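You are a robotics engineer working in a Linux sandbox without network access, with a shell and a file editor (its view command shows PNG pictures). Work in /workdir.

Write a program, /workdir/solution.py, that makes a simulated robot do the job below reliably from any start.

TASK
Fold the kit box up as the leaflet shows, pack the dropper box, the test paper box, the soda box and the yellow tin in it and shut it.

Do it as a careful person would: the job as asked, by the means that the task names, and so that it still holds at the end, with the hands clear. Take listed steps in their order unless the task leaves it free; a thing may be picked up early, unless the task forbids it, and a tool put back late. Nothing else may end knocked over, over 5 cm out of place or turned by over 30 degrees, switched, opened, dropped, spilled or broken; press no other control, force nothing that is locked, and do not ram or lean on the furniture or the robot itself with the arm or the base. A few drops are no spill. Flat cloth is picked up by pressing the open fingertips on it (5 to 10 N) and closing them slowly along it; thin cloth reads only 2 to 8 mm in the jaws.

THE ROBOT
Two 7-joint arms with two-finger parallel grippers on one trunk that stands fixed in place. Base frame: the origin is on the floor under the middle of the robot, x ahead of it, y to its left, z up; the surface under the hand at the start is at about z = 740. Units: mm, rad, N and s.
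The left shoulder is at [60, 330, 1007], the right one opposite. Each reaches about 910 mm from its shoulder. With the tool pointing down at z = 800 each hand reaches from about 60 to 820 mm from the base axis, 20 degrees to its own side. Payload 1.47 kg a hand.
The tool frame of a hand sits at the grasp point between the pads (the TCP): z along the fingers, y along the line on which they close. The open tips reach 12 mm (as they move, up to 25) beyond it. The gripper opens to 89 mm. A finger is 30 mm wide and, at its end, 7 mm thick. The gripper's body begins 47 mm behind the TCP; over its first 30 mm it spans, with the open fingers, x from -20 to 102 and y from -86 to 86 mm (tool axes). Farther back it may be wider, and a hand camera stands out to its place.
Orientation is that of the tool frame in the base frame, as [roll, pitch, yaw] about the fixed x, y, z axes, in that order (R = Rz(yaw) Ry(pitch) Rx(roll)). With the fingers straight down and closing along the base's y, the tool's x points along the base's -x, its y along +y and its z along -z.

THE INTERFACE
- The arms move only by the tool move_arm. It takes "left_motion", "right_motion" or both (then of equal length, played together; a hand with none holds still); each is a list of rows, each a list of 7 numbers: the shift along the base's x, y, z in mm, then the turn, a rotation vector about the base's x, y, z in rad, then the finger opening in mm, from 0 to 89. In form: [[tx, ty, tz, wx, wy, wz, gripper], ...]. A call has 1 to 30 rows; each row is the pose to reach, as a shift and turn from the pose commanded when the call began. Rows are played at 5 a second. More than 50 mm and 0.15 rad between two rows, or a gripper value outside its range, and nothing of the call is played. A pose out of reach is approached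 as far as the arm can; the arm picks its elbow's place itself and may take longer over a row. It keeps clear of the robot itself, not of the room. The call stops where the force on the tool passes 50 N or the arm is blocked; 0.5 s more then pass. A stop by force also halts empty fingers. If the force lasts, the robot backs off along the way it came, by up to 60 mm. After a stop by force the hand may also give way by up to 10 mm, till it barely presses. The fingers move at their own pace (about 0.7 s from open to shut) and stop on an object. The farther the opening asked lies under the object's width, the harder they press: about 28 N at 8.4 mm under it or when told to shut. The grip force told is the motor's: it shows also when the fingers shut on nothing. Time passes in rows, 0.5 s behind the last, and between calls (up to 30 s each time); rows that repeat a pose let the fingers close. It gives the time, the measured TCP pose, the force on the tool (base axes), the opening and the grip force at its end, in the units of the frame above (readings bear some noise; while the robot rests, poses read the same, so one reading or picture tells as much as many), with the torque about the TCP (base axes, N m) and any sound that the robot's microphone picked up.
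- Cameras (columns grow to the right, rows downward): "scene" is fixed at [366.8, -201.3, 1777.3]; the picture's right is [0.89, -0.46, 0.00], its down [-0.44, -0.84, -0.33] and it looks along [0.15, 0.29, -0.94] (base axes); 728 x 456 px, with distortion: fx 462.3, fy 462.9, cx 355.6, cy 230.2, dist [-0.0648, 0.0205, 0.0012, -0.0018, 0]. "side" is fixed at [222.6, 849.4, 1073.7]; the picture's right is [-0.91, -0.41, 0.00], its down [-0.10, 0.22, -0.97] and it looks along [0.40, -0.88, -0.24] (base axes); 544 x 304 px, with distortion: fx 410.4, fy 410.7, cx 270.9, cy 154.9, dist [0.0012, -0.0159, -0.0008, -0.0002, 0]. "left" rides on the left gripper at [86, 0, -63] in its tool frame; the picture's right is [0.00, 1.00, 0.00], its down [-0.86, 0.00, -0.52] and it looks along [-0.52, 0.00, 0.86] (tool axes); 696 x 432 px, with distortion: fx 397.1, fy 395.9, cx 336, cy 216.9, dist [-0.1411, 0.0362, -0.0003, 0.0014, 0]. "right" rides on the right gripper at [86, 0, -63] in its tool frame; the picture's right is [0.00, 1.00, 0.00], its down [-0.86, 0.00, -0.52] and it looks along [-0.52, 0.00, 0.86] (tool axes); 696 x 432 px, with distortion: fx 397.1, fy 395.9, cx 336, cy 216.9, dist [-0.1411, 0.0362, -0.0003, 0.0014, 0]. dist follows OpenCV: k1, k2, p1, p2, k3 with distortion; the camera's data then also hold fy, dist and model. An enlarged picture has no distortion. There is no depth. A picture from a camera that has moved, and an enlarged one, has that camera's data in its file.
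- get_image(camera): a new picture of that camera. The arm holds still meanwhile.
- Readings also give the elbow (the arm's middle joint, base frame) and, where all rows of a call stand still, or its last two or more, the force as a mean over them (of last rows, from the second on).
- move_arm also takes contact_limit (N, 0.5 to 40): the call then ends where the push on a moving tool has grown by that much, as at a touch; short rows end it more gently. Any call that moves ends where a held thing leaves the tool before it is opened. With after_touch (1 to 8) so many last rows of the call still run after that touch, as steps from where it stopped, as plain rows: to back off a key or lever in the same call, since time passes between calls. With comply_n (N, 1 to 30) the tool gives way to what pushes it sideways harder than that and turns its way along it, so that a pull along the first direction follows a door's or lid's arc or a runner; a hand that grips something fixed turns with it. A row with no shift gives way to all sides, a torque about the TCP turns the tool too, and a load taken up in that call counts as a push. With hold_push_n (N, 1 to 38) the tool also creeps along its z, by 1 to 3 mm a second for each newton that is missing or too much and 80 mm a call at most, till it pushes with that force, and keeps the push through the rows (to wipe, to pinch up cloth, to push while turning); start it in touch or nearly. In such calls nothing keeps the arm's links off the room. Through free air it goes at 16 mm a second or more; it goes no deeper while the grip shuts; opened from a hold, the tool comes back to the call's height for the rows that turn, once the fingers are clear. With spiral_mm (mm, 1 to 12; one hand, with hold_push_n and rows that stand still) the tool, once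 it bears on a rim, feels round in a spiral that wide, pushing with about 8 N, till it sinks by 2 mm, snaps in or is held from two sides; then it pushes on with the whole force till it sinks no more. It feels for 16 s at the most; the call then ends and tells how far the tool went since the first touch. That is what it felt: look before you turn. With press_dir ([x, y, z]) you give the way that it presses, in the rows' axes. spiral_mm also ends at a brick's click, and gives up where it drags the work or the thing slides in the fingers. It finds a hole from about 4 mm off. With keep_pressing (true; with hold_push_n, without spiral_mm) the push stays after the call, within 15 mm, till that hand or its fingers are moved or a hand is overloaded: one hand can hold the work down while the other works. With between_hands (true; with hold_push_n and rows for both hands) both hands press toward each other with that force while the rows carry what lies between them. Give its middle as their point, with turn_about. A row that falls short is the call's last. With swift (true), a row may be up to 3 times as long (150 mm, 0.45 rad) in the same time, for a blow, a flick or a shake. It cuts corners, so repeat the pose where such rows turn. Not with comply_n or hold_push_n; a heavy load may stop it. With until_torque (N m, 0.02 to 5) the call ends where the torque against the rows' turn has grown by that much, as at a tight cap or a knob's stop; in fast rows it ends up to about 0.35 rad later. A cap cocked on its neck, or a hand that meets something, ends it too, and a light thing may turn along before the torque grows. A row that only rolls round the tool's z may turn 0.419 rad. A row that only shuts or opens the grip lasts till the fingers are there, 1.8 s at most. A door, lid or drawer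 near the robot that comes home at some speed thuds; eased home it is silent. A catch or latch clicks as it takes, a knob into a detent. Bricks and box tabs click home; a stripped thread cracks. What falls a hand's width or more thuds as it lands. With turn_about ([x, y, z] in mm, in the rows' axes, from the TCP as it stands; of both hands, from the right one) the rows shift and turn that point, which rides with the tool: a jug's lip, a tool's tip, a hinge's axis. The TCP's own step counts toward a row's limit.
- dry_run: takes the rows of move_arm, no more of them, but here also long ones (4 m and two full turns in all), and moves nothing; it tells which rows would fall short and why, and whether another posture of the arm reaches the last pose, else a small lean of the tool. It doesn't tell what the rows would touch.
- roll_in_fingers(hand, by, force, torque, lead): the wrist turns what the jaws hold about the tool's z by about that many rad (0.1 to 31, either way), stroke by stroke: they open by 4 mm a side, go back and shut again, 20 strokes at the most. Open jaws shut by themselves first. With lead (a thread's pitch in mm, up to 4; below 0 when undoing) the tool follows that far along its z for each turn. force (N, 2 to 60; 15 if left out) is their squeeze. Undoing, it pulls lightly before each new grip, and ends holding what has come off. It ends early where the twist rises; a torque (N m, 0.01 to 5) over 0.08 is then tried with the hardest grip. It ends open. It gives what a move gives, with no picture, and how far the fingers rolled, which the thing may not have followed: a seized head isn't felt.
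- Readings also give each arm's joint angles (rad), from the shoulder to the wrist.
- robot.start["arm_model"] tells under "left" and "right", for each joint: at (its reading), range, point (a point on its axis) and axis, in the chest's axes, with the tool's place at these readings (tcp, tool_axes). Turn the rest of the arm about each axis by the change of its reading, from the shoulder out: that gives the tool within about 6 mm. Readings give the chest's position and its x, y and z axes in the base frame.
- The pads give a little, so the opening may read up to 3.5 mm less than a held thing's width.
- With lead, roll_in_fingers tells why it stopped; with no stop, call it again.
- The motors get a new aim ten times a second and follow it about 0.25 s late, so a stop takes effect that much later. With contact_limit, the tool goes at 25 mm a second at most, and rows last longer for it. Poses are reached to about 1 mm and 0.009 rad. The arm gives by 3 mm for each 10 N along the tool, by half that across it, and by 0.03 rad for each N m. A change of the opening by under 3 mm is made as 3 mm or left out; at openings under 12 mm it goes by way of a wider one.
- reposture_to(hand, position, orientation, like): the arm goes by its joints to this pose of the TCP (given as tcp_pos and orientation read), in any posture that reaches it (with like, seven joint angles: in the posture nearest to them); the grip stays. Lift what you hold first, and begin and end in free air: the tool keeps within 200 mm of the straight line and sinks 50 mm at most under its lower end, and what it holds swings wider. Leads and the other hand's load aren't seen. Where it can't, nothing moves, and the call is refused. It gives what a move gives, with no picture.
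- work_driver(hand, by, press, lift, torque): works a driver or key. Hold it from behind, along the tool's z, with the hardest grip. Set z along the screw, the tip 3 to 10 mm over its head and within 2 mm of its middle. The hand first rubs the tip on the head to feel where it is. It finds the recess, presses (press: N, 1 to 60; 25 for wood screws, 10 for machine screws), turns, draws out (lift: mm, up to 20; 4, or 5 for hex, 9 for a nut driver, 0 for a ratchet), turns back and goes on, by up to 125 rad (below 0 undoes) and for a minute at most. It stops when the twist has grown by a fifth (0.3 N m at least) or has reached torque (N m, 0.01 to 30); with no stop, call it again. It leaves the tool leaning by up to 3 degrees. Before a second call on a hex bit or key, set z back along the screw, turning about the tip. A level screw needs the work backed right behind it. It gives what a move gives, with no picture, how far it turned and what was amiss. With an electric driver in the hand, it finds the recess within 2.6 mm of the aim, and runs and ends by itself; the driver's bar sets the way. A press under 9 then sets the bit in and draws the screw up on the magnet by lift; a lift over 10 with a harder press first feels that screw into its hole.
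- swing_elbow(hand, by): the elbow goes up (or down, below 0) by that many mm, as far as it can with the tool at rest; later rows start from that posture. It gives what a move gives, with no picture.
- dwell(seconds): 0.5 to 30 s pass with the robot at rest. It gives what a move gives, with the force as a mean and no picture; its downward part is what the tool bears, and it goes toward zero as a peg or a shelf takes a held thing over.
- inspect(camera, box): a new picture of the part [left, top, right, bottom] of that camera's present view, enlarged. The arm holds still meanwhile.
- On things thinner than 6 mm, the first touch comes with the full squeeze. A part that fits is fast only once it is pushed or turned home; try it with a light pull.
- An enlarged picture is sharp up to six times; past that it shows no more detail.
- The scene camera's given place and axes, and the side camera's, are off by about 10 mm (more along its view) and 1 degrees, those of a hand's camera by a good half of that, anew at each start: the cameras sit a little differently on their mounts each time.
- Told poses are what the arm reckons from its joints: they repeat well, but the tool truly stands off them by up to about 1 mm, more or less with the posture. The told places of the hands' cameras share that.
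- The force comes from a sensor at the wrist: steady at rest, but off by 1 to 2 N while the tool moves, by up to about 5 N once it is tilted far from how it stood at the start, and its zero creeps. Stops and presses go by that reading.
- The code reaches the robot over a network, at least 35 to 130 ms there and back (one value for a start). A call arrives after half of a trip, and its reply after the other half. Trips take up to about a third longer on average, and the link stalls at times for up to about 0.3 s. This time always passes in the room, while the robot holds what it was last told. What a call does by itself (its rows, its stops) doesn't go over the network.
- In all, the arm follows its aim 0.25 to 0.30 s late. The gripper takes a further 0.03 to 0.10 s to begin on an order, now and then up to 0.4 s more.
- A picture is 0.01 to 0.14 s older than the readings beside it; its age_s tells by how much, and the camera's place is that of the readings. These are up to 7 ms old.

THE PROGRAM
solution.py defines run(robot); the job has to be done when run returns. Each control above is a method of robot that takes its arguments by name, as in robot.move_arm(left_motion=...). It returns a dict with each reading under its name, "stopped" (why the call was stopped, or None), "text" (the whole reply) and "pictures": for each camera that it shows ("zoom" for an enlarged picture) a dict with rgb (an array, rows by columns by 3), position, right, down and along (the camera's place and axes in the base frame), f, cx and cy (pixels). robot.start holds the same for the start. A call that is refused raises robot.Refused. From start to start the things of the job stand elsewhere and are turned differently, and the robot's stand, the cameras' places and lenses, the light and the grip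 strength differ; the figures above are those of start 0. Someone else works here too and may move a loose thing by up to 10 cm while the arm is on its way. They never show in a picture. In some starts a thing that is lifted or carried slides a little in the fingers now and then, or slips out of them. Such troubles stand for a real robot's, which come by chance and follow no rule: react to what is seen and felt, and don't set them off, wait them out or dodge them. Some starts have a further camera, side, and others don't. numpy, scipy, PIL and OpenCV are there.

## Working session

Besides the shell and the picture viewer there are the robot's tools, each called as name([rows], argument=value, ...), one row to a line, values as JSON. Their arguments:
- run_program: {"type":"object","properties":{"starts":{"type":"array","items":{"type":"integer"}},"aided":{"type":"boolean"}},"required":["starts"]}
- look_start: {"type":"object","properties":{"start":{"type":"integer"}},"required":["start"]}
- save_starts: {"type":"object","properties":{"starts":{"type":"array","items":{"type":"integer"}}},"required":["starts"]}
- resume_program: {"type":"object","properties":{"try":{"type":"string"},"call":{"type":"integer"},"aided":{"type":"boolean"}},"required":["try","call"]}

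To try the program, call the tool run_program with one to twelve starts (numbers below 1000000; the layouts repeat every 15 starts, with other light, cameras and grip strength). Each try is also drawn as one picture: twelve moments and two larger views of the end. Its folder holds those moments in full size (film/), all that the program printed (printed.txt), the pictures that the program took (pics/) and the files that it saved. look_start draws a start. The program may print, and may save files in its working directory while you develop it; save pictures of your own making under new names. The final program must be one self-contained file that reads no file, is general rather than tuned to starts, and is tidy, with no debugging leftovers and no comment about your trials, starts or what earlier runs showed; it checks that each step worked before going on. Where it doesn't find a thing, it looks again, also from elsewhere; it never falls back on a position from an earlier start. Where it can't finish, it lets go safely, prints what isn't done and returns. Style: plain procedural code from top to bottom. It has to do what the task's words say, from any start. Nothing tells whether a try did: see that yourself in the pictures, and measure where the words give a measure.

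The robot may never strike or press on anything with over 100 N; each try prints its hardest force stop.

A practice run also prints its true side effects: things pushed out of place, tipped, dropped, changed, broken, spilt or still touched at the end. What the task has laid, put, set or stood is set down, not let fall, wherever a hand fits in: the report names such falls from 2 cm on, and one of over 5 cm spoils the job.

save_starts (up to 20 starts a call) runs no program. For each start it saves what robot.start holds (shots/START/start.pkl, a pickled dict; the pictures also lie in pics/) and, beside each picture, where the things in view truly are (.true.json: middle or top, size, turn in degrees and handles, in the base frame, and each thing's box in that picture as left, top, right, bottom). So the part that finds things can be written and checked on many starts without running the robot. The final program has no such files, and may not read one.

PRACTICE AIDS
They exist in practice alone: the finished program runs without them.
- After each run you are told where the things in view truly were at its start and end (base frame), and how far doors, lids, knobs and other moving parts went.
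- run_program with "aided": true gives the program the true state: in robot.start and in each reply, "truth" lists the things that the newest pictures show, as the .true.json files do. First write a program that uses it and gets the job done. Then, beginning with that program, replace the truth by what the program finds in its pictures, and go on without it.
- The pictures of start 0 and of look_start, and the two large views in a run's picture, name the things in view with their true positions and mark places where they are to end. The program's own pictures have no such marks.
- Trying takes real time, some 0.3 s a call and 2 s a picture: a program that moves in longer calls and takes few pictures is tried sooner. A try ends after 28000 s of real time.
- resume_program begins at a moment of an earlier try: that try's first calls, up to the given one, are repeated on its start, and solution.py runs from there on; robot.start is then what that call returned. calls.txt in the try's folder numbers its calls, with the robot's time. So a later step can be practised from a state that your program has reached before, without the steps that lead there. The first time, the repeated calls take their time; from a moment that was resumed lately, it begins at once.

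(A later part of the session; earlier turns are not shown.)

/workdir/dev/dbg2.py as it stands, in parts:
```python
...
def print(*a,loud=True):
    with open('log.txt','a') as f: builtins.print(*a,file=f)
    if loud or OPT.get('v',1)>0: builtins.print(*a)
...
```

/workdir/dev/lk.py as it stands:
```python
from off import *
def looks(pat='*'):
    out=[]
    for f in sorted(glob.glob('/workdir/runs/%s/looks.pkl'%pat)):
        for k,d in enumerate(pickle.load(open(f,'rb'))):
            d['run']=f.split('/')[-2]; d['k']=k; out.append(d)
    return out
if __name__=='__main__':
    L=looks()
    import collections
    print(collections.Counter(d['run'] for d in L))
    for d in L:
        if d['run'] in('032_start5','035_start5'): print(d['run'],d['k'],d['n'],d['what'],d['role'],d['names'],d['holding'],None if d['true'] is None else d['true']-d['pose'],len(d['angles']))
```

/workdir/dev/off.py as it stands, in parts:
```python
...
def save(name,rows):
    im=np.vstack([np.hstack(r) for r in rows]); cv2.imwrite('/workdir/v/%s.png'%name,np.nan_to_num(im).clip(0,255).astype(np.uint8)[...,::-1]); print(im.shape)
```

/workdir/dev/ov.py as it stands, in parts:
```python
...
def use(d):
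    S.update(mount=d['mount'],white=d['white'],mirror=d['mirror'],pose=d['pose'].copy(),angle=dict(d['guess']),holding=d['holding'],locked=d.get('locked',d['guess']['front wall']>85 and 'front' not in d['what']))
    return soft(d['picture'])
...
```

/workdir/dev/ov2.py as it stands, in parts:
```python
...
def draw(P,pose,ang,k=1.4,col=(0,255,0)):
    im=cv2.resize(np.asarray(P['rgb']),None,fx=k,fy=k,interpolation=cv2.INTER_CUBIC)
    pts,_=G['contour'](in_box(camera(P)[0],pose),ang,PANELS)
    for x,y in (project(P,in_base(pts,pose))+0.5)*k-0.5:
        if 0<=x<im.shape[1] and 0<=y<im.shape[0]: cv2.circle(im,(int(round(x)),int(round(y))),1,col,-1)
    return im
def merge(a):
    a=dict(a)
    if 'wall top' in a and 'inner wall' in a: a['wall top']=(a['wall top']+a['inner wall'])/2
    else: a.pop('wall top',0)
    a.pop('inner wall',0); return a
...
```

```bash
cd /workdir/dev; cat fold.py shut.py
```

```text
# Folding

# Where a hand holds the box down: the hand, v, the height there, heading, lean, push.
HOLDS = {'floor rear': ('L', 35, 3, 90, 0.5, 27), 'floor front': ('F', -35, 3, -90, -0.5, 27),
         'lid': ('F', 175, 3, -90, -0.5, 27), 'front wall': ('F', -77, 49, 0, -0.7, 22)}
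GAP = 52


def feel_down(hand, depth, limit=2.5):
    return move({hand: [shifted(hand, A(0, 0, -depth))]}, step=1.5, contact_limit=limit)


def press(paths, push, **options):
    move(paths, hold_push_n=push, keep_pressing=True, press_dir=DOWN, **options)


def release():
    """Ends the hold without drawing the card along."""
    if S['holding']:
        hand = S[HOLDS[S['holding']][0]]
        S['holding'] = None
        move({hand: [shifted(hand, A(*-S['braced'], z)) for z in (15, 40)]}, step=8, rest=2)
        rebase(hand)
        rise(hand, HIGH)


def hold(spot):
    if S['holding'] == spot:
        return
    release()
    role, v, z, heading, lean, push = HOLDS[spot]
    hand = S[role]
    check([from_end('L', 270) if role == 'F' else from_end('F', -150)])
    move({hand: [at(0, v, height, heading, (0, lean)) for height in (130, z + 15)]}, rest=1)
    if not feel_down(hand, 16) or abs(tip(hand)[2] - z - 6) > 5:
        raise Trouble('the %s is not where it should be' % spot)
    S['holding'], S['braced'] = spot, np.zeros(2)
    for share in (0.5, 1):
        press({hand: [S['aim'][hand]]}, share * push, rest=3)
    D.log('hold ' + spot, hand)


def brace(d, amount=4):
    """Shifts the holding hand until it pulls the card along d with so many newtons."""
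    role, *_, push = HOLDS[S['holding']]
    shift = way(*np.clip((force(S[role])[:2] + amount * d) / 1.3, -14, 14))
    S['braced'] += shift[:2]
    press({S[role]: [shifted(S[role], shift)]}, push, step=2.5, rest=3)


def drag(goal):
    """Slides the flat blank under the fingertips of both hands. It lags behind them, so they go farther."""
    pose, spots, paths = S['pose'], {}, {}
    for role, heading, choices in (('F', -60, (-165, -110, -50)), ('L', 60, (315, 270, 220, 170))):
        choices = [A(u, v, 0) for v in choices for u in (0, 40)]
        spot = next((p for p in choices if read(S['from rim'], in_base(p, pose)) > 30), choices[-1])
        spots[S[role]] = spot
        paths[S[role]] = [at(*spot[:2], z, heading, (0, heading / 300)) for z in (150, 16)]
    move(paths, rest=1)
    for hand in spots:
        if not feel_down(hand, 18):
            raise Trouble('the blank is not felt')
    press({hand: [S['aim'][hand]] for hand in spots}, 7, rest=3)
    for hand, spot in spots.items():
        shift = 1.2 * (in_base(spot, goal) - in_base(spot, pose))
        paths[hand] = [shifted(hand, shift + 4 * unit(shift) - (2, 0, 0))]
        paths[hand][0][3] += goal[2] - pose[2]
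    press(paths, 7, step=8, rest=2)
    move({hand: [shifted(hand, A(0, 0, 60))] for hand in spots}, step=15, rest=2)
    for hand in spots:
        rebase(hand)


def arrange(goal):
    """Sets aside what lies in the blank's way and slides the blank to its goal."""
    take_stock()
    goal = A(*goal[:2], S['pose'][2] + signed(goal[2] - S['pose'][2]))
    D.say('arrange', S['pose'], goal)
    if make_room(goal):
        if (abs(goal - S['pose']) < (6, 8, 2)).all():
            return True
        drag(goal)


def finger(hinge, d, s, z, heading):
    """The open hand, tilted outward, with the pad's edge of its outer finger s out from a hinge."""
    c, n = cs(11 if d[0] < 0 else 6)
    return at(*(hinge + d * (s - GAP / 2 * c)), z + GAP / 2 * n, heading, d * n / c, GAP)


def finger_place(hand, hinge, d):
    return A((tip(hand)[:2] - hinge) @ d, tip(hand)[2]) + GAP / 2 * cs(-11 if d[0] < 0 else -6)


def lift_edge(hand, hinge, d, length, heading, push):
    """Pushes the pad against a flat panel's edge and takes it up. Gives the hinge as felt, and the finger's lowest level."""
    pose = lambda s, z: finger(hinge, d, s, z, heading)
    move({hand: [pose(length + 6, HIGH), pose(length + 6, 7)]}, rest=2)
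    feel_down(hand, 10, 2)
    low = finger_place(hand, hinge, d)[1]
    if low > 2.6:
        raise Trouble('the finger lands on something beside the card')
    sink = 0.7 + 2.2 * max(d[0], 0)
    move({hand: [pose(length + 6, low - 0.7), pose(length + 1, low - 0.7), pose(length - 6, low - sink)]}, step=3, rest=1)
    for arc, slope in (((0, 0, 0), 0), ((8, 20, 32), 12), ((40, 48), 36)):
        path = [pose(length * c - 6, low + length * s - sink + 0.7 * (s > 0)) for c, s in cs(arc).T]
        move({hand: path}, rest=1, hold_push_n=push, keep_pressing=True, press_dir=(-way(*d * cs(slope)[0], cs(slope)[1])).tolist())
        if slope == 0:
            felt = finger_place(hand, hinge, d)[0] - length
        D.lift(arc[-1], low, finger_place(hand, hinge, d), force(hand))
    move({hand: [shifted(hand, way(*-d * 0.33, 0.12) * length)]}, step=3, rest=2)
    D.log('further', hand)
    move({hand: [shifted(hand, way(*d * 55))]}, step=12, rest=1)
    rebase(hand)
    D.show('lifted')
    return hinge + d * np.clip(felt, -3, 3), low


def fold_over(hand, hinge, d, length, heading, start, end, push):
    """Gets a finger behind a panel, raising it first if it lies flat, and folds it to an angle. Gives the hinge."""
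    def behind(a, out=0, up=0):
        c, s = cs(a)
        if a < 90:
            return finger(hinge, d, length * c + 1.5 * s - np.interp(a, (40, 80), (4, 0)) + out, max(length * s - 12, low + 0.5) + up, heading)
        return finger(hinge, d, (length - 10) * c + 1.5 * s, 1.5 + (length - 10) * s - 1.5 * c, heading)
    low, first = 2.5, max(start - 25, 14)
    if start < 12:
        hinge, low = lift_edge(hand, hinge, d, length, heading, push)
    move({hand: [behind(first, 14, 27 if start < 12 else 80), behind(first, 14, 6), behind(first, 14)]}, step=15, rest=1)
    move({hand: [behind(a) for a in np.linspace(first, end, 14)]}, step=6, rest=1)
    rebase(hand)
    move({hand: [behind(end)]}, step=3, rest=2)
    D.log('over', hand)
    return hinge


def fold_panel(name, end, seconds, enough):
    """Folds a side, a wing or the flap so far past upright that it springs back to about upright."""
    _, hinge, d, outline = PANELS[name]
    length = ((outline - hinge[:2]) @ d[:2]).max()
    role, spot, v = ('F', 'floor rear', -35) if name[0] == 'side' else ('L', 'lid', 245)
    hand, hinge, d = S[role], A(hinge[0], v) if d[0] else hinge[:2], d[:2]
    heading = np.sign(v) * 90 * abs(d[0])
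    hold(spot)
    check([from_end(role, -150 if role == 'F' else 290)], name)
    if S['angle'][name] >= enough:
        return True
    brace(d, 4 if d[0] < 0 else 6)
    hinge = fold_over(hand, hinge, d, length, heading, S['angle'][name], end, 8 if d[0] < 0 else 13)
    wait(seconds)
    path = (-4, length - 10), (10, length - 10), (28, length + 12), (28, HIGH)
    move({hand: [finger(hinge, d, s, z, heading) for s, z in path]}, step=14, rest=1)
    rebase(hand)
    S['angle'][name] = 80


def fold_ear(name):
    role, spot, end = ('F', 'floor rear', -1) if name[0] == 'front ear' else ('L', 'floor front', 1)
    hand = S[role]

    def pose(a, z=10, out=0):
        c, s = cs(a)
        u, v = 81.5 - 32 * s + 1.5 * c + np.clip(30 * c, -7, 7) + out, 98 + 32 * c + 1.5 * s
        return at(name[1] * u, end * v, z, 90 * end, (0, 0.2 * end))
    hold(spot)
    check([from_end(role, 150 * end)], name)
    if S['angle'][name] >= 70:
        return True
    move({hand: [pose(0, HIGH, 36), pose(0, 22, 36), pose(0, 10, 28)]})
    move({hand: [pose(a) for a in np.linspace(0, 152, 12)]}, step=8, rest=2)
    wait(6)
    move({hand: [pose(a) for a in np.linspace(152, 60, 5)] + [pose(60, HIGH)]}, step=20)
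    S['angle'][name] = 85


def raise_front():
    """Stands the inner wall up, pinches it and draws the front wall up by it."""
    hand, hinge, d = S['F'], A(0, -138.3), A(0, -1)
    hold('floor rear')
    check([from_end('F', -170), from_above(-95, 270)], 'front wall', 'wall top')
    if S['angle']['front wall'] >= 25:
        return True
    brace(d, 2)
    hinge = fold_over(hand, hinge, d, 48.2, 0, 2 * S['angle']['wall top'], 90, 8)
    pose = lambda v, z, opening: at(0, hinge[1] + v, z, 0, opening=opening)
    move({hand: [pose(20, 30, 44), pose(10, 22, 24), pose(0, 20, 6), pose(0, 20, 0)]}, step=4, rest=2)
    D.log('pinch', hand)
    if 1.5 < width(hand) < 6:
        arc = [pose(51.7 * (1 - c), 20 + 47 * s, 0) for c, s in cs(np.linspace(0, 88, 9)).T]
        move({hand: arc + arc[-1:] * 4 + arc[:4:-1]}, step=6, rest=1)
        S['angle'].update({'front wall': 41, 'wall top': 18})
        release()
    move({hand: [shifted(hand, 0, 70)]}, rest=2)
    move({hand: [shifted(hand, A(0, 0, 60))]}, rest=2)
    rebase(hand)


def lock_front():
    """Rolls the inner wall over the ears, pinches it to the front wall and presses its tabs into the slots."""
    hand = S['F']

    def inner(v, z, opening=52, tilt=10):
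        c, s = cs(tilt)
        return at(0, v - opening / 2 * c, z - opening / 2 * s, 0, (0, -s / c), opening)
    check([from_end('F', -170), from_above(-95, 270)], 'front wall', 'wall top')
    if S['angle']['front wall'] >= 80:
        if S['clicks'] < 2:
            hold('front wall')
            wait(2)
            release()
        S['angle'].update(LOCKED)
        S['locked'] = S['clicks'] >= 2
        return S['locked']
    hold('floor rear')
    S['clicks'] = 0
    if S['angle']['wall top'] < 30:
        move({hand: [inner(-170, 130), inner(-165, 64)]})
        move({hand: [inner(*p) for p in ((-125, 68), (-95, 80, 64), (-72, 77, 76), (-61, 64, 76), (-56, 52, 76))]}, step=7, rest=1)
        D.show('rolled')
        move({hand: [inner(-55, 50, opening) for opening in np.linspace(70, 34, 10)]}, rest=2)
    else:
        move({hand: [inner(-110, 150, 60, 42), inner(-105, 72, 60, 42)]})
        move({hand: [inner(*p) for p in ((-75, 80, 60, 42), (-48, 82, 60, 42), (-53, 62, 42, 28), (-55, 50, 34))]}, step=5, turn=4, rest=2)
    D.show('backed')
    move({hand: [inner(-55, 38, 34, 6), inner(-54, 26, 35, 0), inner(-57, 16, 36, -10)]}, step=4, turn=3, rest=1)
    D.log('down', hand); D.show('down')
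    for p in ((-64.5, 12, 28.5, -10), (-71, 15.5, 20, -5), (-76, 18, 13, 0), (-82.5, 19, 0, 4)):
        move({hand: [inner(*p)]}, step=2, rest=2)
        D.log('closing', hand); D.show('closing')
    for _ in range(4):
        if width(hand) < 12.5:
            break
        move({hand: [at(0, -82, 15, 0, (0, 0.17), width(hand) + 4)] * 3 + [at(0, -82, 15, 0, (0, 0.17))]}, turn=4, rest=3)
        move({hand: [at(0, -82, 18, 0, (0, -0.1))]}, turn=3, rest=3)
        D.log('wiggle', hand); D.show('wiggle')
    move({hand: [at(0, -83, 12, 0)]}, step=2, rest=2)
    D.log('seat', hand)
    move({hand: [at(0, -83, 22, 0, opening=60)]}, rest=3)
    S['angle'].update(LOCKED)


def raise_back():
    """Pinches the flap and lifts the lid by it until the back wall stands."""
    hand = S['L']

    def pose(a, opening, out=0):
        c, s = cs(a)
        n, t = cs(np.interp(a, (50, 100), (0, 22)))
        return at(0, 86.5 + 211 * c - (20 + out) * t, 1.5 + 211 * s + (20 + out) * n, 0, (-0.5 * t, -t / n), opening)
    hold('front wall')
    check([from_end('L', 290)], 'back wall')
    start = S['angle']['back wall']
    if start >= 26:
        return True
    move({hand: [pose(start, 60, 70), pose(start, 60), pose(start, 0)]}, step=25, rest=3)
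    D.log('flap', hand)
    if 1.5 < width(hand) < 6:
        move({hand: [pose(a, 0) for a in np.linspace(start, 100, 16)]}, step=20, rest=5)
        D.log('up', hand)
        D.show('up')
        wait(6)
        move({hand: [pose(a, 0) for a in np.linspace(100, 40, 10)]}, step=20, rest=1)
        start = 40
        S['angle'].update({'back wall': 40, 'flap': 50})
    move({hand: [pose(start, 80), pose(start, 80), pose(start, 80, 70)]}, step=15, rest=1)


# Packing and shutting

SLOTS = {'dropper box': (-25, 35), 'yellow tin': (44.5, 35), 'test paper box': (-33, -22), 'soda box': (35, -22)}


def inside(name):
    """Whether an item was last seen on the box's floor, clear of where the wings and the flap go."""
    item = S['items'][name]
    u, v, _ = in_box(lifted(item_rim(item), TABLE), S['pose']).T
    return item['score'] >= SURE and item['size'][2] < 42 and abs(u).max() < 73 and -66 < v.min() and v.max() < 82


def packed(name):
    """Whether an item lies inside and leaves room for those that are still to come."""
    outline = in_box(lifted(item_rim(S['items'][name]), TABLE), S['pose'])[:, :2]
    return inside(name) and not any((abs(outline - SLOTS[other]) < A(*ITEMS[other][0][:2]) / 2 + (-2, 8)).all(1).any()
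                                    for other in SLOTS if not inside(other))


def look_inside():
    """Looks straight down into the box and notes its pose and what lies in it."""
    stand_by(S['L'])
    picture = from_above(0, 290)
    check([picture])
    for name in ITEMS:
        item = sighting(picture, name, around(S['pose'], 110), 0.8)
        if item['score'] >= SURE:
            S['items'][name] = item
            D.item(name, item, 'top', 0)
        elif item['score'] < SEEN and inside(name):
            S['items'][name]['score'] = 0


def pack():
    """Puts the next item into its slot. Tells whether all lie in the box."""
    look_inside()
    for name in sorted(SLOTS, key=lambda name: name not in S['fallen']):
        if not packed(name):
            close_in(name)
        if not packed(name):
            if take(name):
                put(in_base(A(*SLOTS[name], 0), S['pose'])[:2], S['pose'][2], 3)
            return False
    return True


def against(v, z):
    """The shut hand, leaning toward the lid's end, with the front corner of its tip at a place."""
    return at(0, *(A(v, z) + 15 * unit((1, -0.7))), 90, (0, 0.7))


def behind_lid(a, r=185):
    c, s = cs(a)
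    return against(86.5 + r * c + 1.5 * s, 1.5 + r * s - 1.5 * c)


def lid_point(b, along, out):
    c, s = cs(b)
    return A(86.5 - along * s + out * c, 49.8 + along * c + out * s)


def on_lid(b, r, out=0):
    return at(0, *lid_point(b, r, 1.5 + out + 15 * abs(cs(b - 55)[1])), 90, (0, 0.7))


def on_corner(b, x, y, out=0):
    """The open hand with one fingertip on the lid and the other at x, y from the lid's front edge."""
    rear, front = lid_point(b, 120, 1.5 + out), lid_point(b, 162.6 + x, y + out)
    d = rear - front
    return at(0, *(rear + front) / 2, 0, (0, -d[1] / d[0]), np.linalg.norm(d))


def lid_angle():
    """How far the lid has swung from the flat blank; 180 degrees is shut."""
    if S['angle']['lid'] > 0:
        picture = from_above(0, 400)
        covered = all(sighting(picture, name, around(S['pose'], 100), 1)['score'] < 0.6 for name in ITEMS)
        ranges = {'back wall': (82, 88), 'lid': range(50, 100, 2)} if covered else {'back wall': range(30, 92, 6), 'lid': range(0, 64, 2)}
        S['angle'].update({'back wall': 88, 'lid': 90} if covered else {'back wall': 50, 'lid': 46})
        check([picture, from_end('F', -150)], 'back wall', 'lid', ranges=ranges)
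    return S['angle']['back wall'] + S['angle']['lid']


def shut():
    """One hand swings the lid over and backs the box; the other tucks the flap in and presses the lid home."""
    front, rear = S['F'], S['L']
    swung = lid_angle()
    if swung >= 177:
        return True
    if swung < 125:
        hold('front wall')
        S['angle']['lid'] = 46
        move({rear: [at(0, 330, 250, 90, (0, 0.7)), behind_lid(24, 250)]})
        move({rear: [behind_lid(a) for a in np.linspace(24, 88, 8)]
              + [on_lid(b, r) for b, r in ((0, 122), (12, 106), (24, 90), (36, 76), (46, 70))]}, step=14, rest=1)
        D.show('46')
        S['holding'] = None
        move({front: [shifted(front, A(0, 0, 24))]}, step=8, rest=2)
        rebase(front)
        move({front: [at(0, v, z, 0, (0, -0.7)) for v, z in ((-150, 70), (-170, 150))]}, step=25)
    else:
        move({rear: [at(0, 200, 220, 90, (0, 0.7)), on_lid(30, 70, 25), on_lid(46, 70)]}, step=25)
    move({rear: [on_lid(b, 70) for b in (52, 58, 63, 68)]}, step=6, rest=1)
    D.show('68')
    move({front: [on_corner(68, 26, -16, out) + np.r_[way(0, v), np.zeros(4)] for out, v in ((40, -40), (22, -8), (8, 0))]}, step=25)
    move({front: [on_corner(70, 26, -16)]}, step=4, rest=1)
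    move({rear: [on_lid(68, 55, 18), against(104, 80), against(104, 36)]}, step=20)
    move({rear: [against(88.5, 36)]}, step=4, rest=1)
    D.show('backed')
    move({front: [on_corner(70, *p) for p in ((12, -20), (3, -22), (-7, -21))]}, step=2, rest=2)
    D.show('tucked')
    move({front: [on_corner(b, -7, -21) for b in (73, 76, 80)]}, step=4, rest=1)
    move({front: [on_corner(80, 10, -17), on_corner(80, 28, -12)]}, step=3, rest=2)
    D.show('open')
    move({front: [on_corner(b, 28, -12) for b in (84, 88, 92)]}, step=4, rest=2)
    D.log('home', front, rear)
    D.show('home')
    wait(10)
    move({front: [on_corner(92, 28, -12, 90)]}, step=10, rest=1)
    move({rear: [against(130, 50), against(170, 150)]}, step=10)
    S['angle']['flap'] = 88
    wait(10)
    D.show('left'); D.snap('shut%d' % D.n)


def let_go():
    """Ends whatever the hands were doing and lifts them clear."""
    release()
    for hand in SIDE:
        rebase(hand)
        if S['carrying'] and S['carrying']['hand'] == hand:
            grip, S['carrying'] = S['carrying'], None
            S['items'][grip['name']].update(xy=S['aim'][hand][:2].copy(), score=0)
            S['fallen'].add(grip['name'])
            if width(hand) > grip['width'] - 4:
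                move({hand: [shifted(hand, A(0, 0, -tip(hand)[2]))]}, step=4, contact_limit=5)
        move({hand: [shifted(hand, 0, max(S['aim'][hand][6], min(width(hand) + 12, 89)))]}, rest=3)
        rise(hand, 130)


def persist(what, step, *details, rounds=6):
    """Repeats a step, which looks before it acts, until it sees that it is done."""
    if D.skip(what, details): return
    for _ in range(rounds):
        try:
            if step(*details):
                return
        except Trouble as trouble:
            print('%s: %s' % (what, trouble))
            let_go()
            if D.quit(): break
    raise Unfinished(what + ' did not work')


def run(robot):
    begin(robot)
    D.start()
    try:
        survey()
        persist('bringing the blank into reach', arrange, work_place(), rounds=14)
        for s in (1, -1):
            persist('folding a side', fold_panel, ('side', s), 141, 8, 70)
        for name in ('back ear', 'front ear'):
            for s in (-1, 1):
                persist('folding a ' + name, fold_ear, (name, s))
        persist('raising the front wall', raise_front)
        persist('locking the front wall', lock_front, rounds=7)
        for s in (1, -1):
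            persist('folding a wing', fold_panel, ('wing', s), 155, 6, 84)
        persist('folding the flap', fold_panel, 'flap', 163, 6, 60)
        persist('raising the back wall', raise_back)
        release()
        persist('packing', pack, rounds=16)
        persist('shutting the lid', shut, rounds=4)
        print('The kit box is folded, packed and shut.')
    except Unfinished as reason:
        print('Not done: %s.' % reason)
        let_go()
    for hand in SIDE:
        stand_by(hand)
    D.end()
```

```bash
cd /workdir/dev; cat dbg2.py build.py ov.py ov2.py
```

```text
# ---------------- development aids ----------------
import time, pickle, zlib, base64, builtins
def print(*a,loud=True):
    with open('log.txt','a') as f: builtins.print(*a,file=f)
    if loud or OPT.get('v',1)>0: builtins.print(*a)
np.set_printoptions(precision=1, suppress=True, linewidth=200)
SHORT={'right side':'sR','left side':'sL','right front ear':'fR','left front ear':'fL','right back ear':'bR','left back ear':'bL','front wall':'FW','wall top':'WT','inner wall':'IW','back wall':'BW','lid':'LID','lid flap':'FL','right lid wing':'wR','left lid wing':'wL'}
def true_name(n):
    if isinstance(n,str): return 'kit box '+{'flap':'lid flap'}.get(n,n)
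    return 'kit box %s %s'%('right' if n[1]*S['mirror']>0 else 'left',{'wing':'lid wing'}.get(n[0],n[0]))
def brief(n): return n[:7] if isinstance(n,str) else n[0][:7]+'-+'[n[1]>0]
class Proxy:
    def __init__(s,r): s.r=r; s.start=r.start; s.Refused=r.Refused
    def __getattr__(s,k):
        def f(**kw):
            r=getattr(s.r,k)(**kw); D.n+=1; D.note(r); return r
        return f
class D:
    n=0; T={}; when={}; data=[]; said=set(); stepno=0; lifts=[]; last={}; errs=[]
    def note(r):
        for t in (r.get('truth') or []): D.T[t['name']]=t; D.when[t['name']]=D.n
        for l in re.findall('heard:.*',r.get('text') or ''): print('   #%d'%D.n,l[:80],loud='click' not in l)
    def start():
        S['robot']=Proxy(S['robot']); D.note(S['robot'].start); D.aided='truth' in S['robot'].start or bool(OPT.get('aided'))
        if OPT.get('state'):
            st=pickle.loads(zlib.decompress(base64.b64decode(OPT['state']))); D.until=st.pop('stepno'); D.n=st.pop('n'); D.T=st.pop('T'); S.update(st); S.setdefault('fallen',set()); S.setdefault('misses',0); S.setdefault('locked',D.until>10)
        else: D.until=0; S['cams']=[c for c in ('scene','side') if c in S['robot'].start['pictures']]
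    def skip(what,details):
        D.stepno+=1
        if D.stepno<D.until: return True
        if D.stepno>OPT.get('stop',99): raise Unfinished('stopped for practice')
        st={k:v for k,v in S.items() if k not in('robot','reply')}; st['reply']={k:v for k,v in S['reply'].items() if k!='pictures'}
        pickle.dump(dict(st,stepno=D.stepno,n=D.n,T=D.T),open('state_%d.pkl'%D.stepno,'wb'))
        print('== %d #%d t=%.0f'%(D.stepno,D.n,S['reply']['time']),what,*[d for d in details[:1] if d is not None and str(d) not in what],loud=False)
        D.what=what
    def say(*a):
        print('  ',*[round(float(x),2) if isinstance(x,(float,np.floating)) else np.array(x) if isinstance(x,tuple) else x for x in a],loud=False)
    def trace(paths,options):
        r=S['reply']
        if S['holding']:
            f=np.linalg.norm(force(S[HOLDS[S['holding']][0]]))
            if f>36 or OPT.get('holder'): D.say('#%d holder'%D.n,force(S[HOLDS[S['holding']][0]]),tip(S[HOLDS[S['holding']][0]]))
        if r['stopped'] and 'changed by as much' not in r['stopped']: 
            print('   #%d stopped:'%D.n,r['stopped'][:90],*['%s%s F%s'%(h[0],tip(h),force(h)) for h in SIDE])
            if 'held thing' not in r['stopped']: D.snap('stop%d'%D.n)
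        if not r['stopped'] and 'hold_push_n' not in options:
            for h in paths:
                e=np.linalg.norm(measured(h)[:3]-S['aim'][h][:3])
                D.errs.append((D.n,h,e,np.linalg.norm(force(h)),measured(h)[:3]-S['aim'][h][:3]))
    def snap(name,X=None,size=330):
        X=in_base(A(0,20,50),S['pose']) if X is None else X
        for c in S['cams']:
            P=S['robot'].get_image(camera=c)['pictures'][c]; H,W=P['rgb'].shape[:2]
            d=X-P['position']; z=d@P['along']; u=P['f']*(d@P['right'])/z+P['cx']; v=P['f']*(d@P['down'])/z+P['cy']
            hh=min(size/2*P['f']/z,H/2); ww=hh*W/H; u=np.clip(u,ww,W-ww); v=np.clip(v,hh,H-hh)
            Z=S['robot'].inspect(camera=c,box=[int(b) for b in (u-ww,v-hh,u+ww,v+hh)])['pictures']['zoom']
            cv2.imwrite('%s_%s.png'%(name,c),np.asarray(Z['rgb'])[...,::-1])
    def route(level,stops):
        if S['carrying']: D.say('route %.0f'%level,*[in_box(A(*s[:2],TABLE),S['pose'])[:2].round() for s in stops])
    def quit(): return OPT.get('quit')
    def chart(chart):
        cv2.imwrite('chart.png',np.uint8(np.dstack([chart*100+128,np.clip(S['from other']*3,0,255),np.clip(S['from rim']*3,0,255)])[::-1,::-1]))
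    def item(name,item,hand,heading):
        t=D.T.get(name); e=''
        if t and 'xy' in item: e='err %s %.0f'%(item['xy']-t['centre'][:2],signed(2*(item['yaw']-t['yaw']))/2)
        D.say('see',name,hand,round(heading),item['score'],item.get('xy'),e)
    def fresh():
        if not D.aided: return
        for c in S['cams']: S['robot'].get_image(camera=c)
    def angles(age=3): return {n:D.T[true_name(n)]['now'] for n in PANELS if n!='floor' and true_name(n) in D.T and D.when.get(true_name(n),-99)>=D.n-age}
    def truth():
        T={k:t for k,t in D.T.items() if D.when.get(k,-99)>=D.n-3}
        if 'kit box' not in T: return None
        a=lambda n: abs(T.get('kit box '+n,{}).get('now',9))
        loc={'right side':(81.5,0),'left side':(-81.5,0),'front wall':(0,-86.6),'back wall':(0,86.5)}
        if a('back wall')<3:
            loc['lid']=(0,134.8)
            if a('lid')<3: loc.update({'lid flap':(0,297.4),'left lid wing':(-77,216.2),'right lid wing':(77,216.2)})
        if a('front wall')<3: loc['wall top']=(0,-134.8)
        P=[(0,0)]; Q=[T['kit box']['centre'][:2]]
        for n,p in loc.items():
            if 'kit box '+n in T: P.append(p); Q.append(T['kit box '+n]['pivot'][:2])
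        P=np.array(P)@[1,1j]; Q=np.array(Q)@[1,1j]
        z=np.sum((Q-Q.mean())*np.conj(P-P.mean()))+4000*np.exp(1j*np.radians(T['kit box']['yaw'])); z/=abs(z); o=Q.mean()-z*P.mean()
        return A(o.real,o.imag,S['pose'][2]+signed(np.degrees(np.angle(z))-S['pose'][2]))
    def changes():
        a=D.angles(); out=' '.join('%s=%d'%(brief(n),v) for n,v in a.items() if abs(v-D.last.get(n,0))>2); D.last.update({n:v for n,v in a.items() if abs(v-D.last.get(n,0))>2}); return out
    def before(): D.was=S['pose'].copy(),dict(S['angle']); D.t0=time.process_time()
    def seen(pictures,names,score):
        t=time.process_time()-D.t0; D.fresh(); pose=D.truth(); a=D.angles(); strip=lambda p:{k:v for k,v in p.items() if k not in('soft',1,2,4,8)}
        D.data.append(dict(n=D.n,what=D.what,picture=strip(pictures[0]),more=[strip(p) for p in pictures[1:]],role=pictures[0]['hand'][0],names=names,true=pose,angles=a,pose=D.was[0],guess=D.was[1],mount=S['mount'],white=S['white'],mirror=S['mirror'],holding=S['holding'],locked=S['locked']))
        m=dict(a); m.pop('wall top',0); m.pop('inner wall',0)
        if 'wall top' in a and 'inner wall' in a: m['wall top']=(a['wall top']+a['inner wall'])/2
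        D.say('#%d'%D.n,S['pose'],'sc%d %.0fs'%(score,t),*['%s=%.0f'%(brief(n),S['angle'][n]) for n in names],*(['| err',S['pose']-pose,D.changes()] if pose is not None else []))
        if pose is not None and (abs((S['pose']-pose)*(1,1,2.5)).max()>4 or any(abs(S['angle'][n]-m[n])>14 for n in names if n in m)):
            print('   #%d MISREAD'%D.n,S['pose']-pose,*['%s=%.0f/%.0f'%(brief(n),S['angle'][n],m.get(n,-99)) for n in names])
            if OPT.get('cheat'): S['pose']=pose; S['angle'].update(m)
    def show(tag):
        if D.aided: D.fresh(); D.say('#%d'%D.n,tag,D.truth(),D.changes())
    def log(tag,*hs):
        D.say(tag,*['%s%s F%s w%.1f'%(h[0],tip(h),force(h),width(h)) for h in hs])
    def lift(a,table,place,f):
        D.lifts.append('%s'%place)
        if a==48: D.say('lift %.1f'%table,*D.lifts,f); D.lifts=[]
    def end():
        D.show('end'); pickle.dump(D.data,open('looks.pkl','wb')); pickle.dump(D.errs,open('errs.pkl','wb'))
"""build.py [final] [cheat] [v=N] [stop=N] [resume=RUN:STEP]"""
import sys,re,glob,pickle,zlib,base64
parts='core see blank model items plan pick sight fold shut'.split()
src=''.join(open('/workdir/dev/%s.py'%n).read() for n in parts)
opt={}
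for a in sys.argv[1:]:
    k,_,v=a.partition('='); opt[k]=int(v) if v.lstrip('-').isdigit() else v or True
if opt.get('final'):
    src=''.join(l for l in src.splitlines(True) if not re.match(r'\s*(if )?D\.',l))
    assert not re.search(r'\bD\.',src)
else:
    if 'resume' in opt:
        run,step=opt['resume'].split(':'); f=glob.glob('/workdir/runs/%s*/state_%s.pkl'%(run,step))[0]; raw=open(f,'rb').read()
        src=src.replace('    begin(robot)\n','    S.update(robot=robot)\n')
        print(f,'call',pickle.loads(raw)['n']); opt['state']=base64.b64encode(zlib.compress(raw)).decode()
    src+=open('/workdir/dev/dbg2.py').read()+'OPT=%r\n'%opt
compile(src,'solution.py','exec'); open('/workdir/solution.py','w').write(src); print(len(src.splitlines()),'lines')
from lk import *
G=load(); S=G['S']; globals().update({k:v for k,v in G.items() if not k.startswith('__')})
def placed0(name,angles):
    parent,hinge,d,_=PANELS[name]
    if parent is None: return np.eye(3),np.zeros(3)
    R,t=placed0(parent,angles)
    turn=Rotation.from_rotvec(np.cross(d,(0,0,1))*np.radians(angles[name])).as_matrix()
    return R@turn,R@(hinge-turn@hinge)+t
def use(d):
    S.update(mount=d['mount'],white=d['white'],mirror=d['mirror'],pose=d['pose'].copy(),angle=dict(d['guess']),holding=d['holding'],locked=d.get('locked',d['guess']['front wall']>85 and 'front' not in d['what']))
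    return soft(d['picture'])
def overlay(P,pose,ang,k=2,gain=1):
    im=cv2.resize(np.clip(np.asarray(P['rgb'],float)*gain,0,255).astype(np.uint8),None,fx=k,fy=k,interpolation=cv2.INTER_CUBIC)
    for n in PANELS:
        R,t=placed0(n,ang)
        pts,_=rim(PANELS[n][3],5)
        for z,c in((0,(255,0,0)),(3,(0,255,0))):
            px=project(P,in_base(lifted(pts,z)@R.T+t,pose))
            for x,y in (px+0.5)*k-0.5:
                if 0<=x<im.shape[1] and 0<=y<im.shape[0]: cv2.circle(im,(int(round(x)),int(round(y))),1,c,-1) if k>1.5 else im.__setitem__((min(int(round(y)),im.shape[0]-1),min(int(round(x)),im.shape[1]-1)),c)
    return im
if __name__=='__main__':
    L=looks(sys.argv[1]); ims=[]
    for k in sys.argv[3:]:
        d=L[int(k)]; P=use(d); ang={**d['guess'],**d['angles']}
        print(k,d['what'],d['role'],{n:round(a) for n,a in d['angles'].items()})
        ims.append(overlay(P,d['true'],ang,k=float(sys.argv[2])))
    if len(ims)%2: ims.append(ims[-1]*0)
    save('out',[ims[i:i+2] for i in range(0,len(ims),2)])
from ov import *
def draw(P,pose,ang,k=1.4,col=(0,255,0)):
    im=cv2.resize(np.asarray(P['rgb']),None,fx=k,fy=k,interpolation=cv2.INTER_CUBIC)
    pts,_=G['contour'](in_box(camera(P)[0],pose),ang,PANELS)
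    for x,y in (project(P,in_base(pts,pose))+0.5)*k-0.5:
        if 0<=x<im.shape[1] and 0<=y<im.shape[0]: cv2.circle(im,(int(round(x)),int(round(y))),1,col,-1)
    return im
def merge(a):
    a=dict(a)
    if 'wall top' in a and 'inner wall' in a: a['wall top']=(a['wall top']+a['inner wall'])/2
    else: a.pop('wall top',0)
    a.pop('inner wall',0); return a
if __name__=='__main__':
    ims=[]
    for a in sys.argv[1:]:
        run,n=a.split(':'); d=[d for d in looks(run) if abs(d['n']-int(n))<2][0]; P=use(d); ang={**d['guess'],**merge(d['angles'])}
        print(a,d['pose']-d['true'],{n:round(v) for n,v in ang.items()})
        for p in [P]+d.get('more',[]): ims.append(draw(p,d['true'],ang))
    if len(ims)%2: ims.append(ims[-1]*0)
    save('out',[ims[i:i+2] for i in range(0,len(ims),2)])
```

```bash
cd /workdir/runs; for s in 5 16 27; do echo "=== $s"; grep -v SHORT 042_start$s/log.txt | tail -22 | cut -c1-260; done
```

```text
=== 5
   #542 home [524.7  67.3 179.5] 
   #548 left [524.6  67.4 179.6] 
   #559 [530.3  67.  179.3] sc577 5s back wa=89 lid=67 | err [ 5.7 -0.4 -0.3] 
   #559 MISREAD [ 5.7 -0.4 -0.3] back wa=89/88 lid=67/94
   #563 68 [524.6  67.4 179.6] 
   #569 backed [525.   69.  179.3] 
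   #572 tucked [525.   69.3 179.3] 
   #576 open [525.   69.3 179.3] 
   home l[  0.  -67.9  38.5] F[-1.   0.3 -0.1] w72.0 r[  0.1 100.2  27.9] F[-0.7  0.3  0.3] w0.0
   #579 home [524.9  69.2 179.2] 
   #585 left [524.7  69.1 179.2] 
   #596 [530.7  69.2 179.4] sc576 4s back wa=88 lid=66 | err [ 5.9 -0.1  0.2] 
   #596 MISREAD [ 5.9 -0.1  0.2] back wa=88/88 lid=66/94
   #600 68 [524.8  69.2 179.3] 
   #606 backed [525.   71.  179.3] 
   #609 tucked [525.   71.3 179.3] 
   #613 open [525.   71.3 179.3] 
   home l[ -0.7 -68.1  38.4] F[-1.2  0.3 -0.1] w71.6 r[  0.3 100.7  28.2] F[-0.4  0.5  0.4] w0.0
   #616 home [524.9  71.2 179.2] 
   #622 left [524.7  71.1 179.2] 
Not done: shutting the lid did not work.
   #634 end [524.8  71.2 179.3] 
=== 16
   #522 open [525.  -72.6   0.7] 
   home r[ -0.4 -68.   38.7] F[ 0.4 -0.3  1.4] w71.5 l[ -0.1 100.9  27.3] F[-0.3  0.5 -0.1] w0.0
   #525 home [525.  -72.3   0.7] 
   #531 left [524.8 -72.4   0.6] 
   #542 [525.8 -72.7   0.4] sc724 5s back wa=80 lid=89 | err [ 0.9 -0.5 -0.3] 
   #546 68 [524.8 -72.4   0.6] 
   #552 backed [525.  -73.6   0.7] 
   #555 tucked [525.  -74.    0.7] 
   #559 open [525.  -74.3   0.7] 
   home r[  0.1 -68.2  38.4] F[-0.6 -0.1  0.2] w71.5 l[ -0.1 100.7  27.2] F[-0.1  0.4 -0.5] w0.0
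   #562 home [525.  -74.3   0.7] 
   #568 left [524.8 -74.2   0.7] 
   #579 [525.4 -74.1   0.7] sc698 5s back wa=81 lid=88 | err [ 0.6  0.1 -0. ] 
   #583 68 [524.8 -74.2   0.7] 
   #589 backed [525.  -75.3   0.7] 
   #592 tucked [525.  -75.3   0.7] 
   #596 open [525.  -75.3   0.7] 
   home r[  0.4 -68.5  38.9] F[-0.8 -0.1  0.1] w72.5 l[ -0.  100.6  27.1] F[ 0.   0.1 -0.5] w0.0
   #599 home [525.  -75.3   0.7] 
   #605 left [524.8 -75.2   0.7] 
Not done: shutting the lid did not work.
   #617 end [524.8 -75.2   0.7] 
=== 27
   #545 open [574.  -78.3   0. ] 
   home r[ -0.4 -68.6  39.6] F[ 0.5 -0.5  1.2] w71.9 l[ -0.9 101.2  27.9] F[-0.4  0.5 -1.3] w0.0
   #548 home [574.  -78.3   0. ] 
   #554 left [574.2 -78.2  -0.1] 
   #565 [574.4 -78.7  -0.2] sc720 4s back wa=82 lid=88 | err [ 0.4 -0.4 -0.2] 
   #569 68 [574.2 -78.2  -0. ] 
   #575 backed [574.  -79.3   0. ] 
   #578 tucked [574.  -79.3   0. ] 
   #582 open [574.  -79.3   0. ] 
   home r[  0.1 -68.3  39.1] F[ 0.6 -1.2  1.2] w71.9 l[ -1.4 101.2  27.4] F[-0.1  0.4 -1.4] w0.0
   #585 home [574.  -79.3   0. ] 
   #591 left [573.7 -79.4   0.3] 
   #602 [574.  -79.9   0.1] sc742 4s back wa=82 lid=88 | err [ 0.  -0.6  0.1] 
   #606 68 [573.8 -79.4   0.1] 
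   #612 backed [573.7 -80.3   0.3] 
   #615 tucked [573.7 -80.3   0.3] 
   #619 open [573.7 -80.3   0.3] 
   home r[ -0.2 -68.3  38.7] F[ 0.2 -1.1  0.4] w71.9 l[ -1.5 101.2  27.7] F[-0.5  0.8 -1.2] w0.0
   #622 home [573.7 -80.6   0.3] 
   #628 left [573.8 -80.7   0.1] 
Not done: shutting the lid did not work.
   #640 end [573.8 -80.7   0.1] 
```

```bash
cd /workdir/dev; cat lk.py; cat > v1.py <<'E'
from ov2 import *
ims=[]
for r in ('042_start5','042_start16','042_start27','042_start3'):
    L=[d for d in looks(r) if 'lid' in d['names']]
    print(r,len(L))
    d=L[0]; P=use(d); ang={**d['guess'],**merge(d['angles'])}
    print({n:round(v) for n,v in ang.items()})
    ims.append([draw(p,d['true'],ang,k=1.1) for p in [P]+d['more']])
save('out',ims)
E
python3 v1.py
```

```text
from off import *
def looks(pat='*'):
    out=[]
    for f in sorted(glob.glob('/workdir/runs/%s/looks.pkl'%pat)):
        for k,d in enumerate(pickle.load(open(f,'rb'))):
            d['run']=f.split('/')[-2]; d['k']=k; out.append(d)
    return out
if __name__=='__main__':
    L=looks()
    import collections
    print(collections.Counter(d['run'] for d in L))
    for d in L:
        if d['run'] in('032_start5','035_start5'): print(d['run'],d['k'],d['n'],d['what'],d['role'],d['names'],d['holding'],None if d['true'] is None else d['true']-d['pose'],len(d['angles']))
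042_start5 3
{'floor': 0, 'front wall': 89, 'wall top': 90, 'inner wall': 0, 'back wall': 88, 'lid': 94, 'flap': 85, ('side', 1): 90, ('front ear', 1): 90, ('back ear', 1): 90, ('wing', 1): 91, ('side', -1): 90, ('front ear', -1): 90, ('back ear', -1): 89, ('wing', -1): 90}
042_start16 3
{'floor': 0, 'front wall': 89, 'wall top': 90, 'inner wall': 0, 'back wall': 88, 'lid': 94, 'flap': 85, ('side', 1): 90, ('front ear', 1): 90, ('back ear', 1): 89, ('wing', 1): 90, ('side', -1): 90, ('front ear', -1): 90, ('back ear', -1): 90, ('wing', -1): 90}
042_start27 3
{'floor': 0, 'front wall': 89, 'wall top': 90, 'inner wall': 0, 'back wall': 88, 'lid': 94, 'flap': 86, ('side', 1): 90, ('front ear', 1): 90, ('back ear', 1): 89, ('wing', 1): 91, ('side', -1): 90, ('front ear', -1): 90, ('back ear', -1): 89, ('wing', -1): 92}
042_start3 2
{'floor': 0, 'front wall': 89, 'wall top': 90, 'inner wall': 0, 'back wall': 87, 'lid': 94, 'flap': 86, ('side', 1): 90, ('front ear', 1): 90, ('back ear', 1): 89, ('wing', 1): 89, ('side', -1): 90, ('front ear', -1): 90, ('back ear', -1): 89, ('wing', -1): 90}
(1900, 1532, 3)
```

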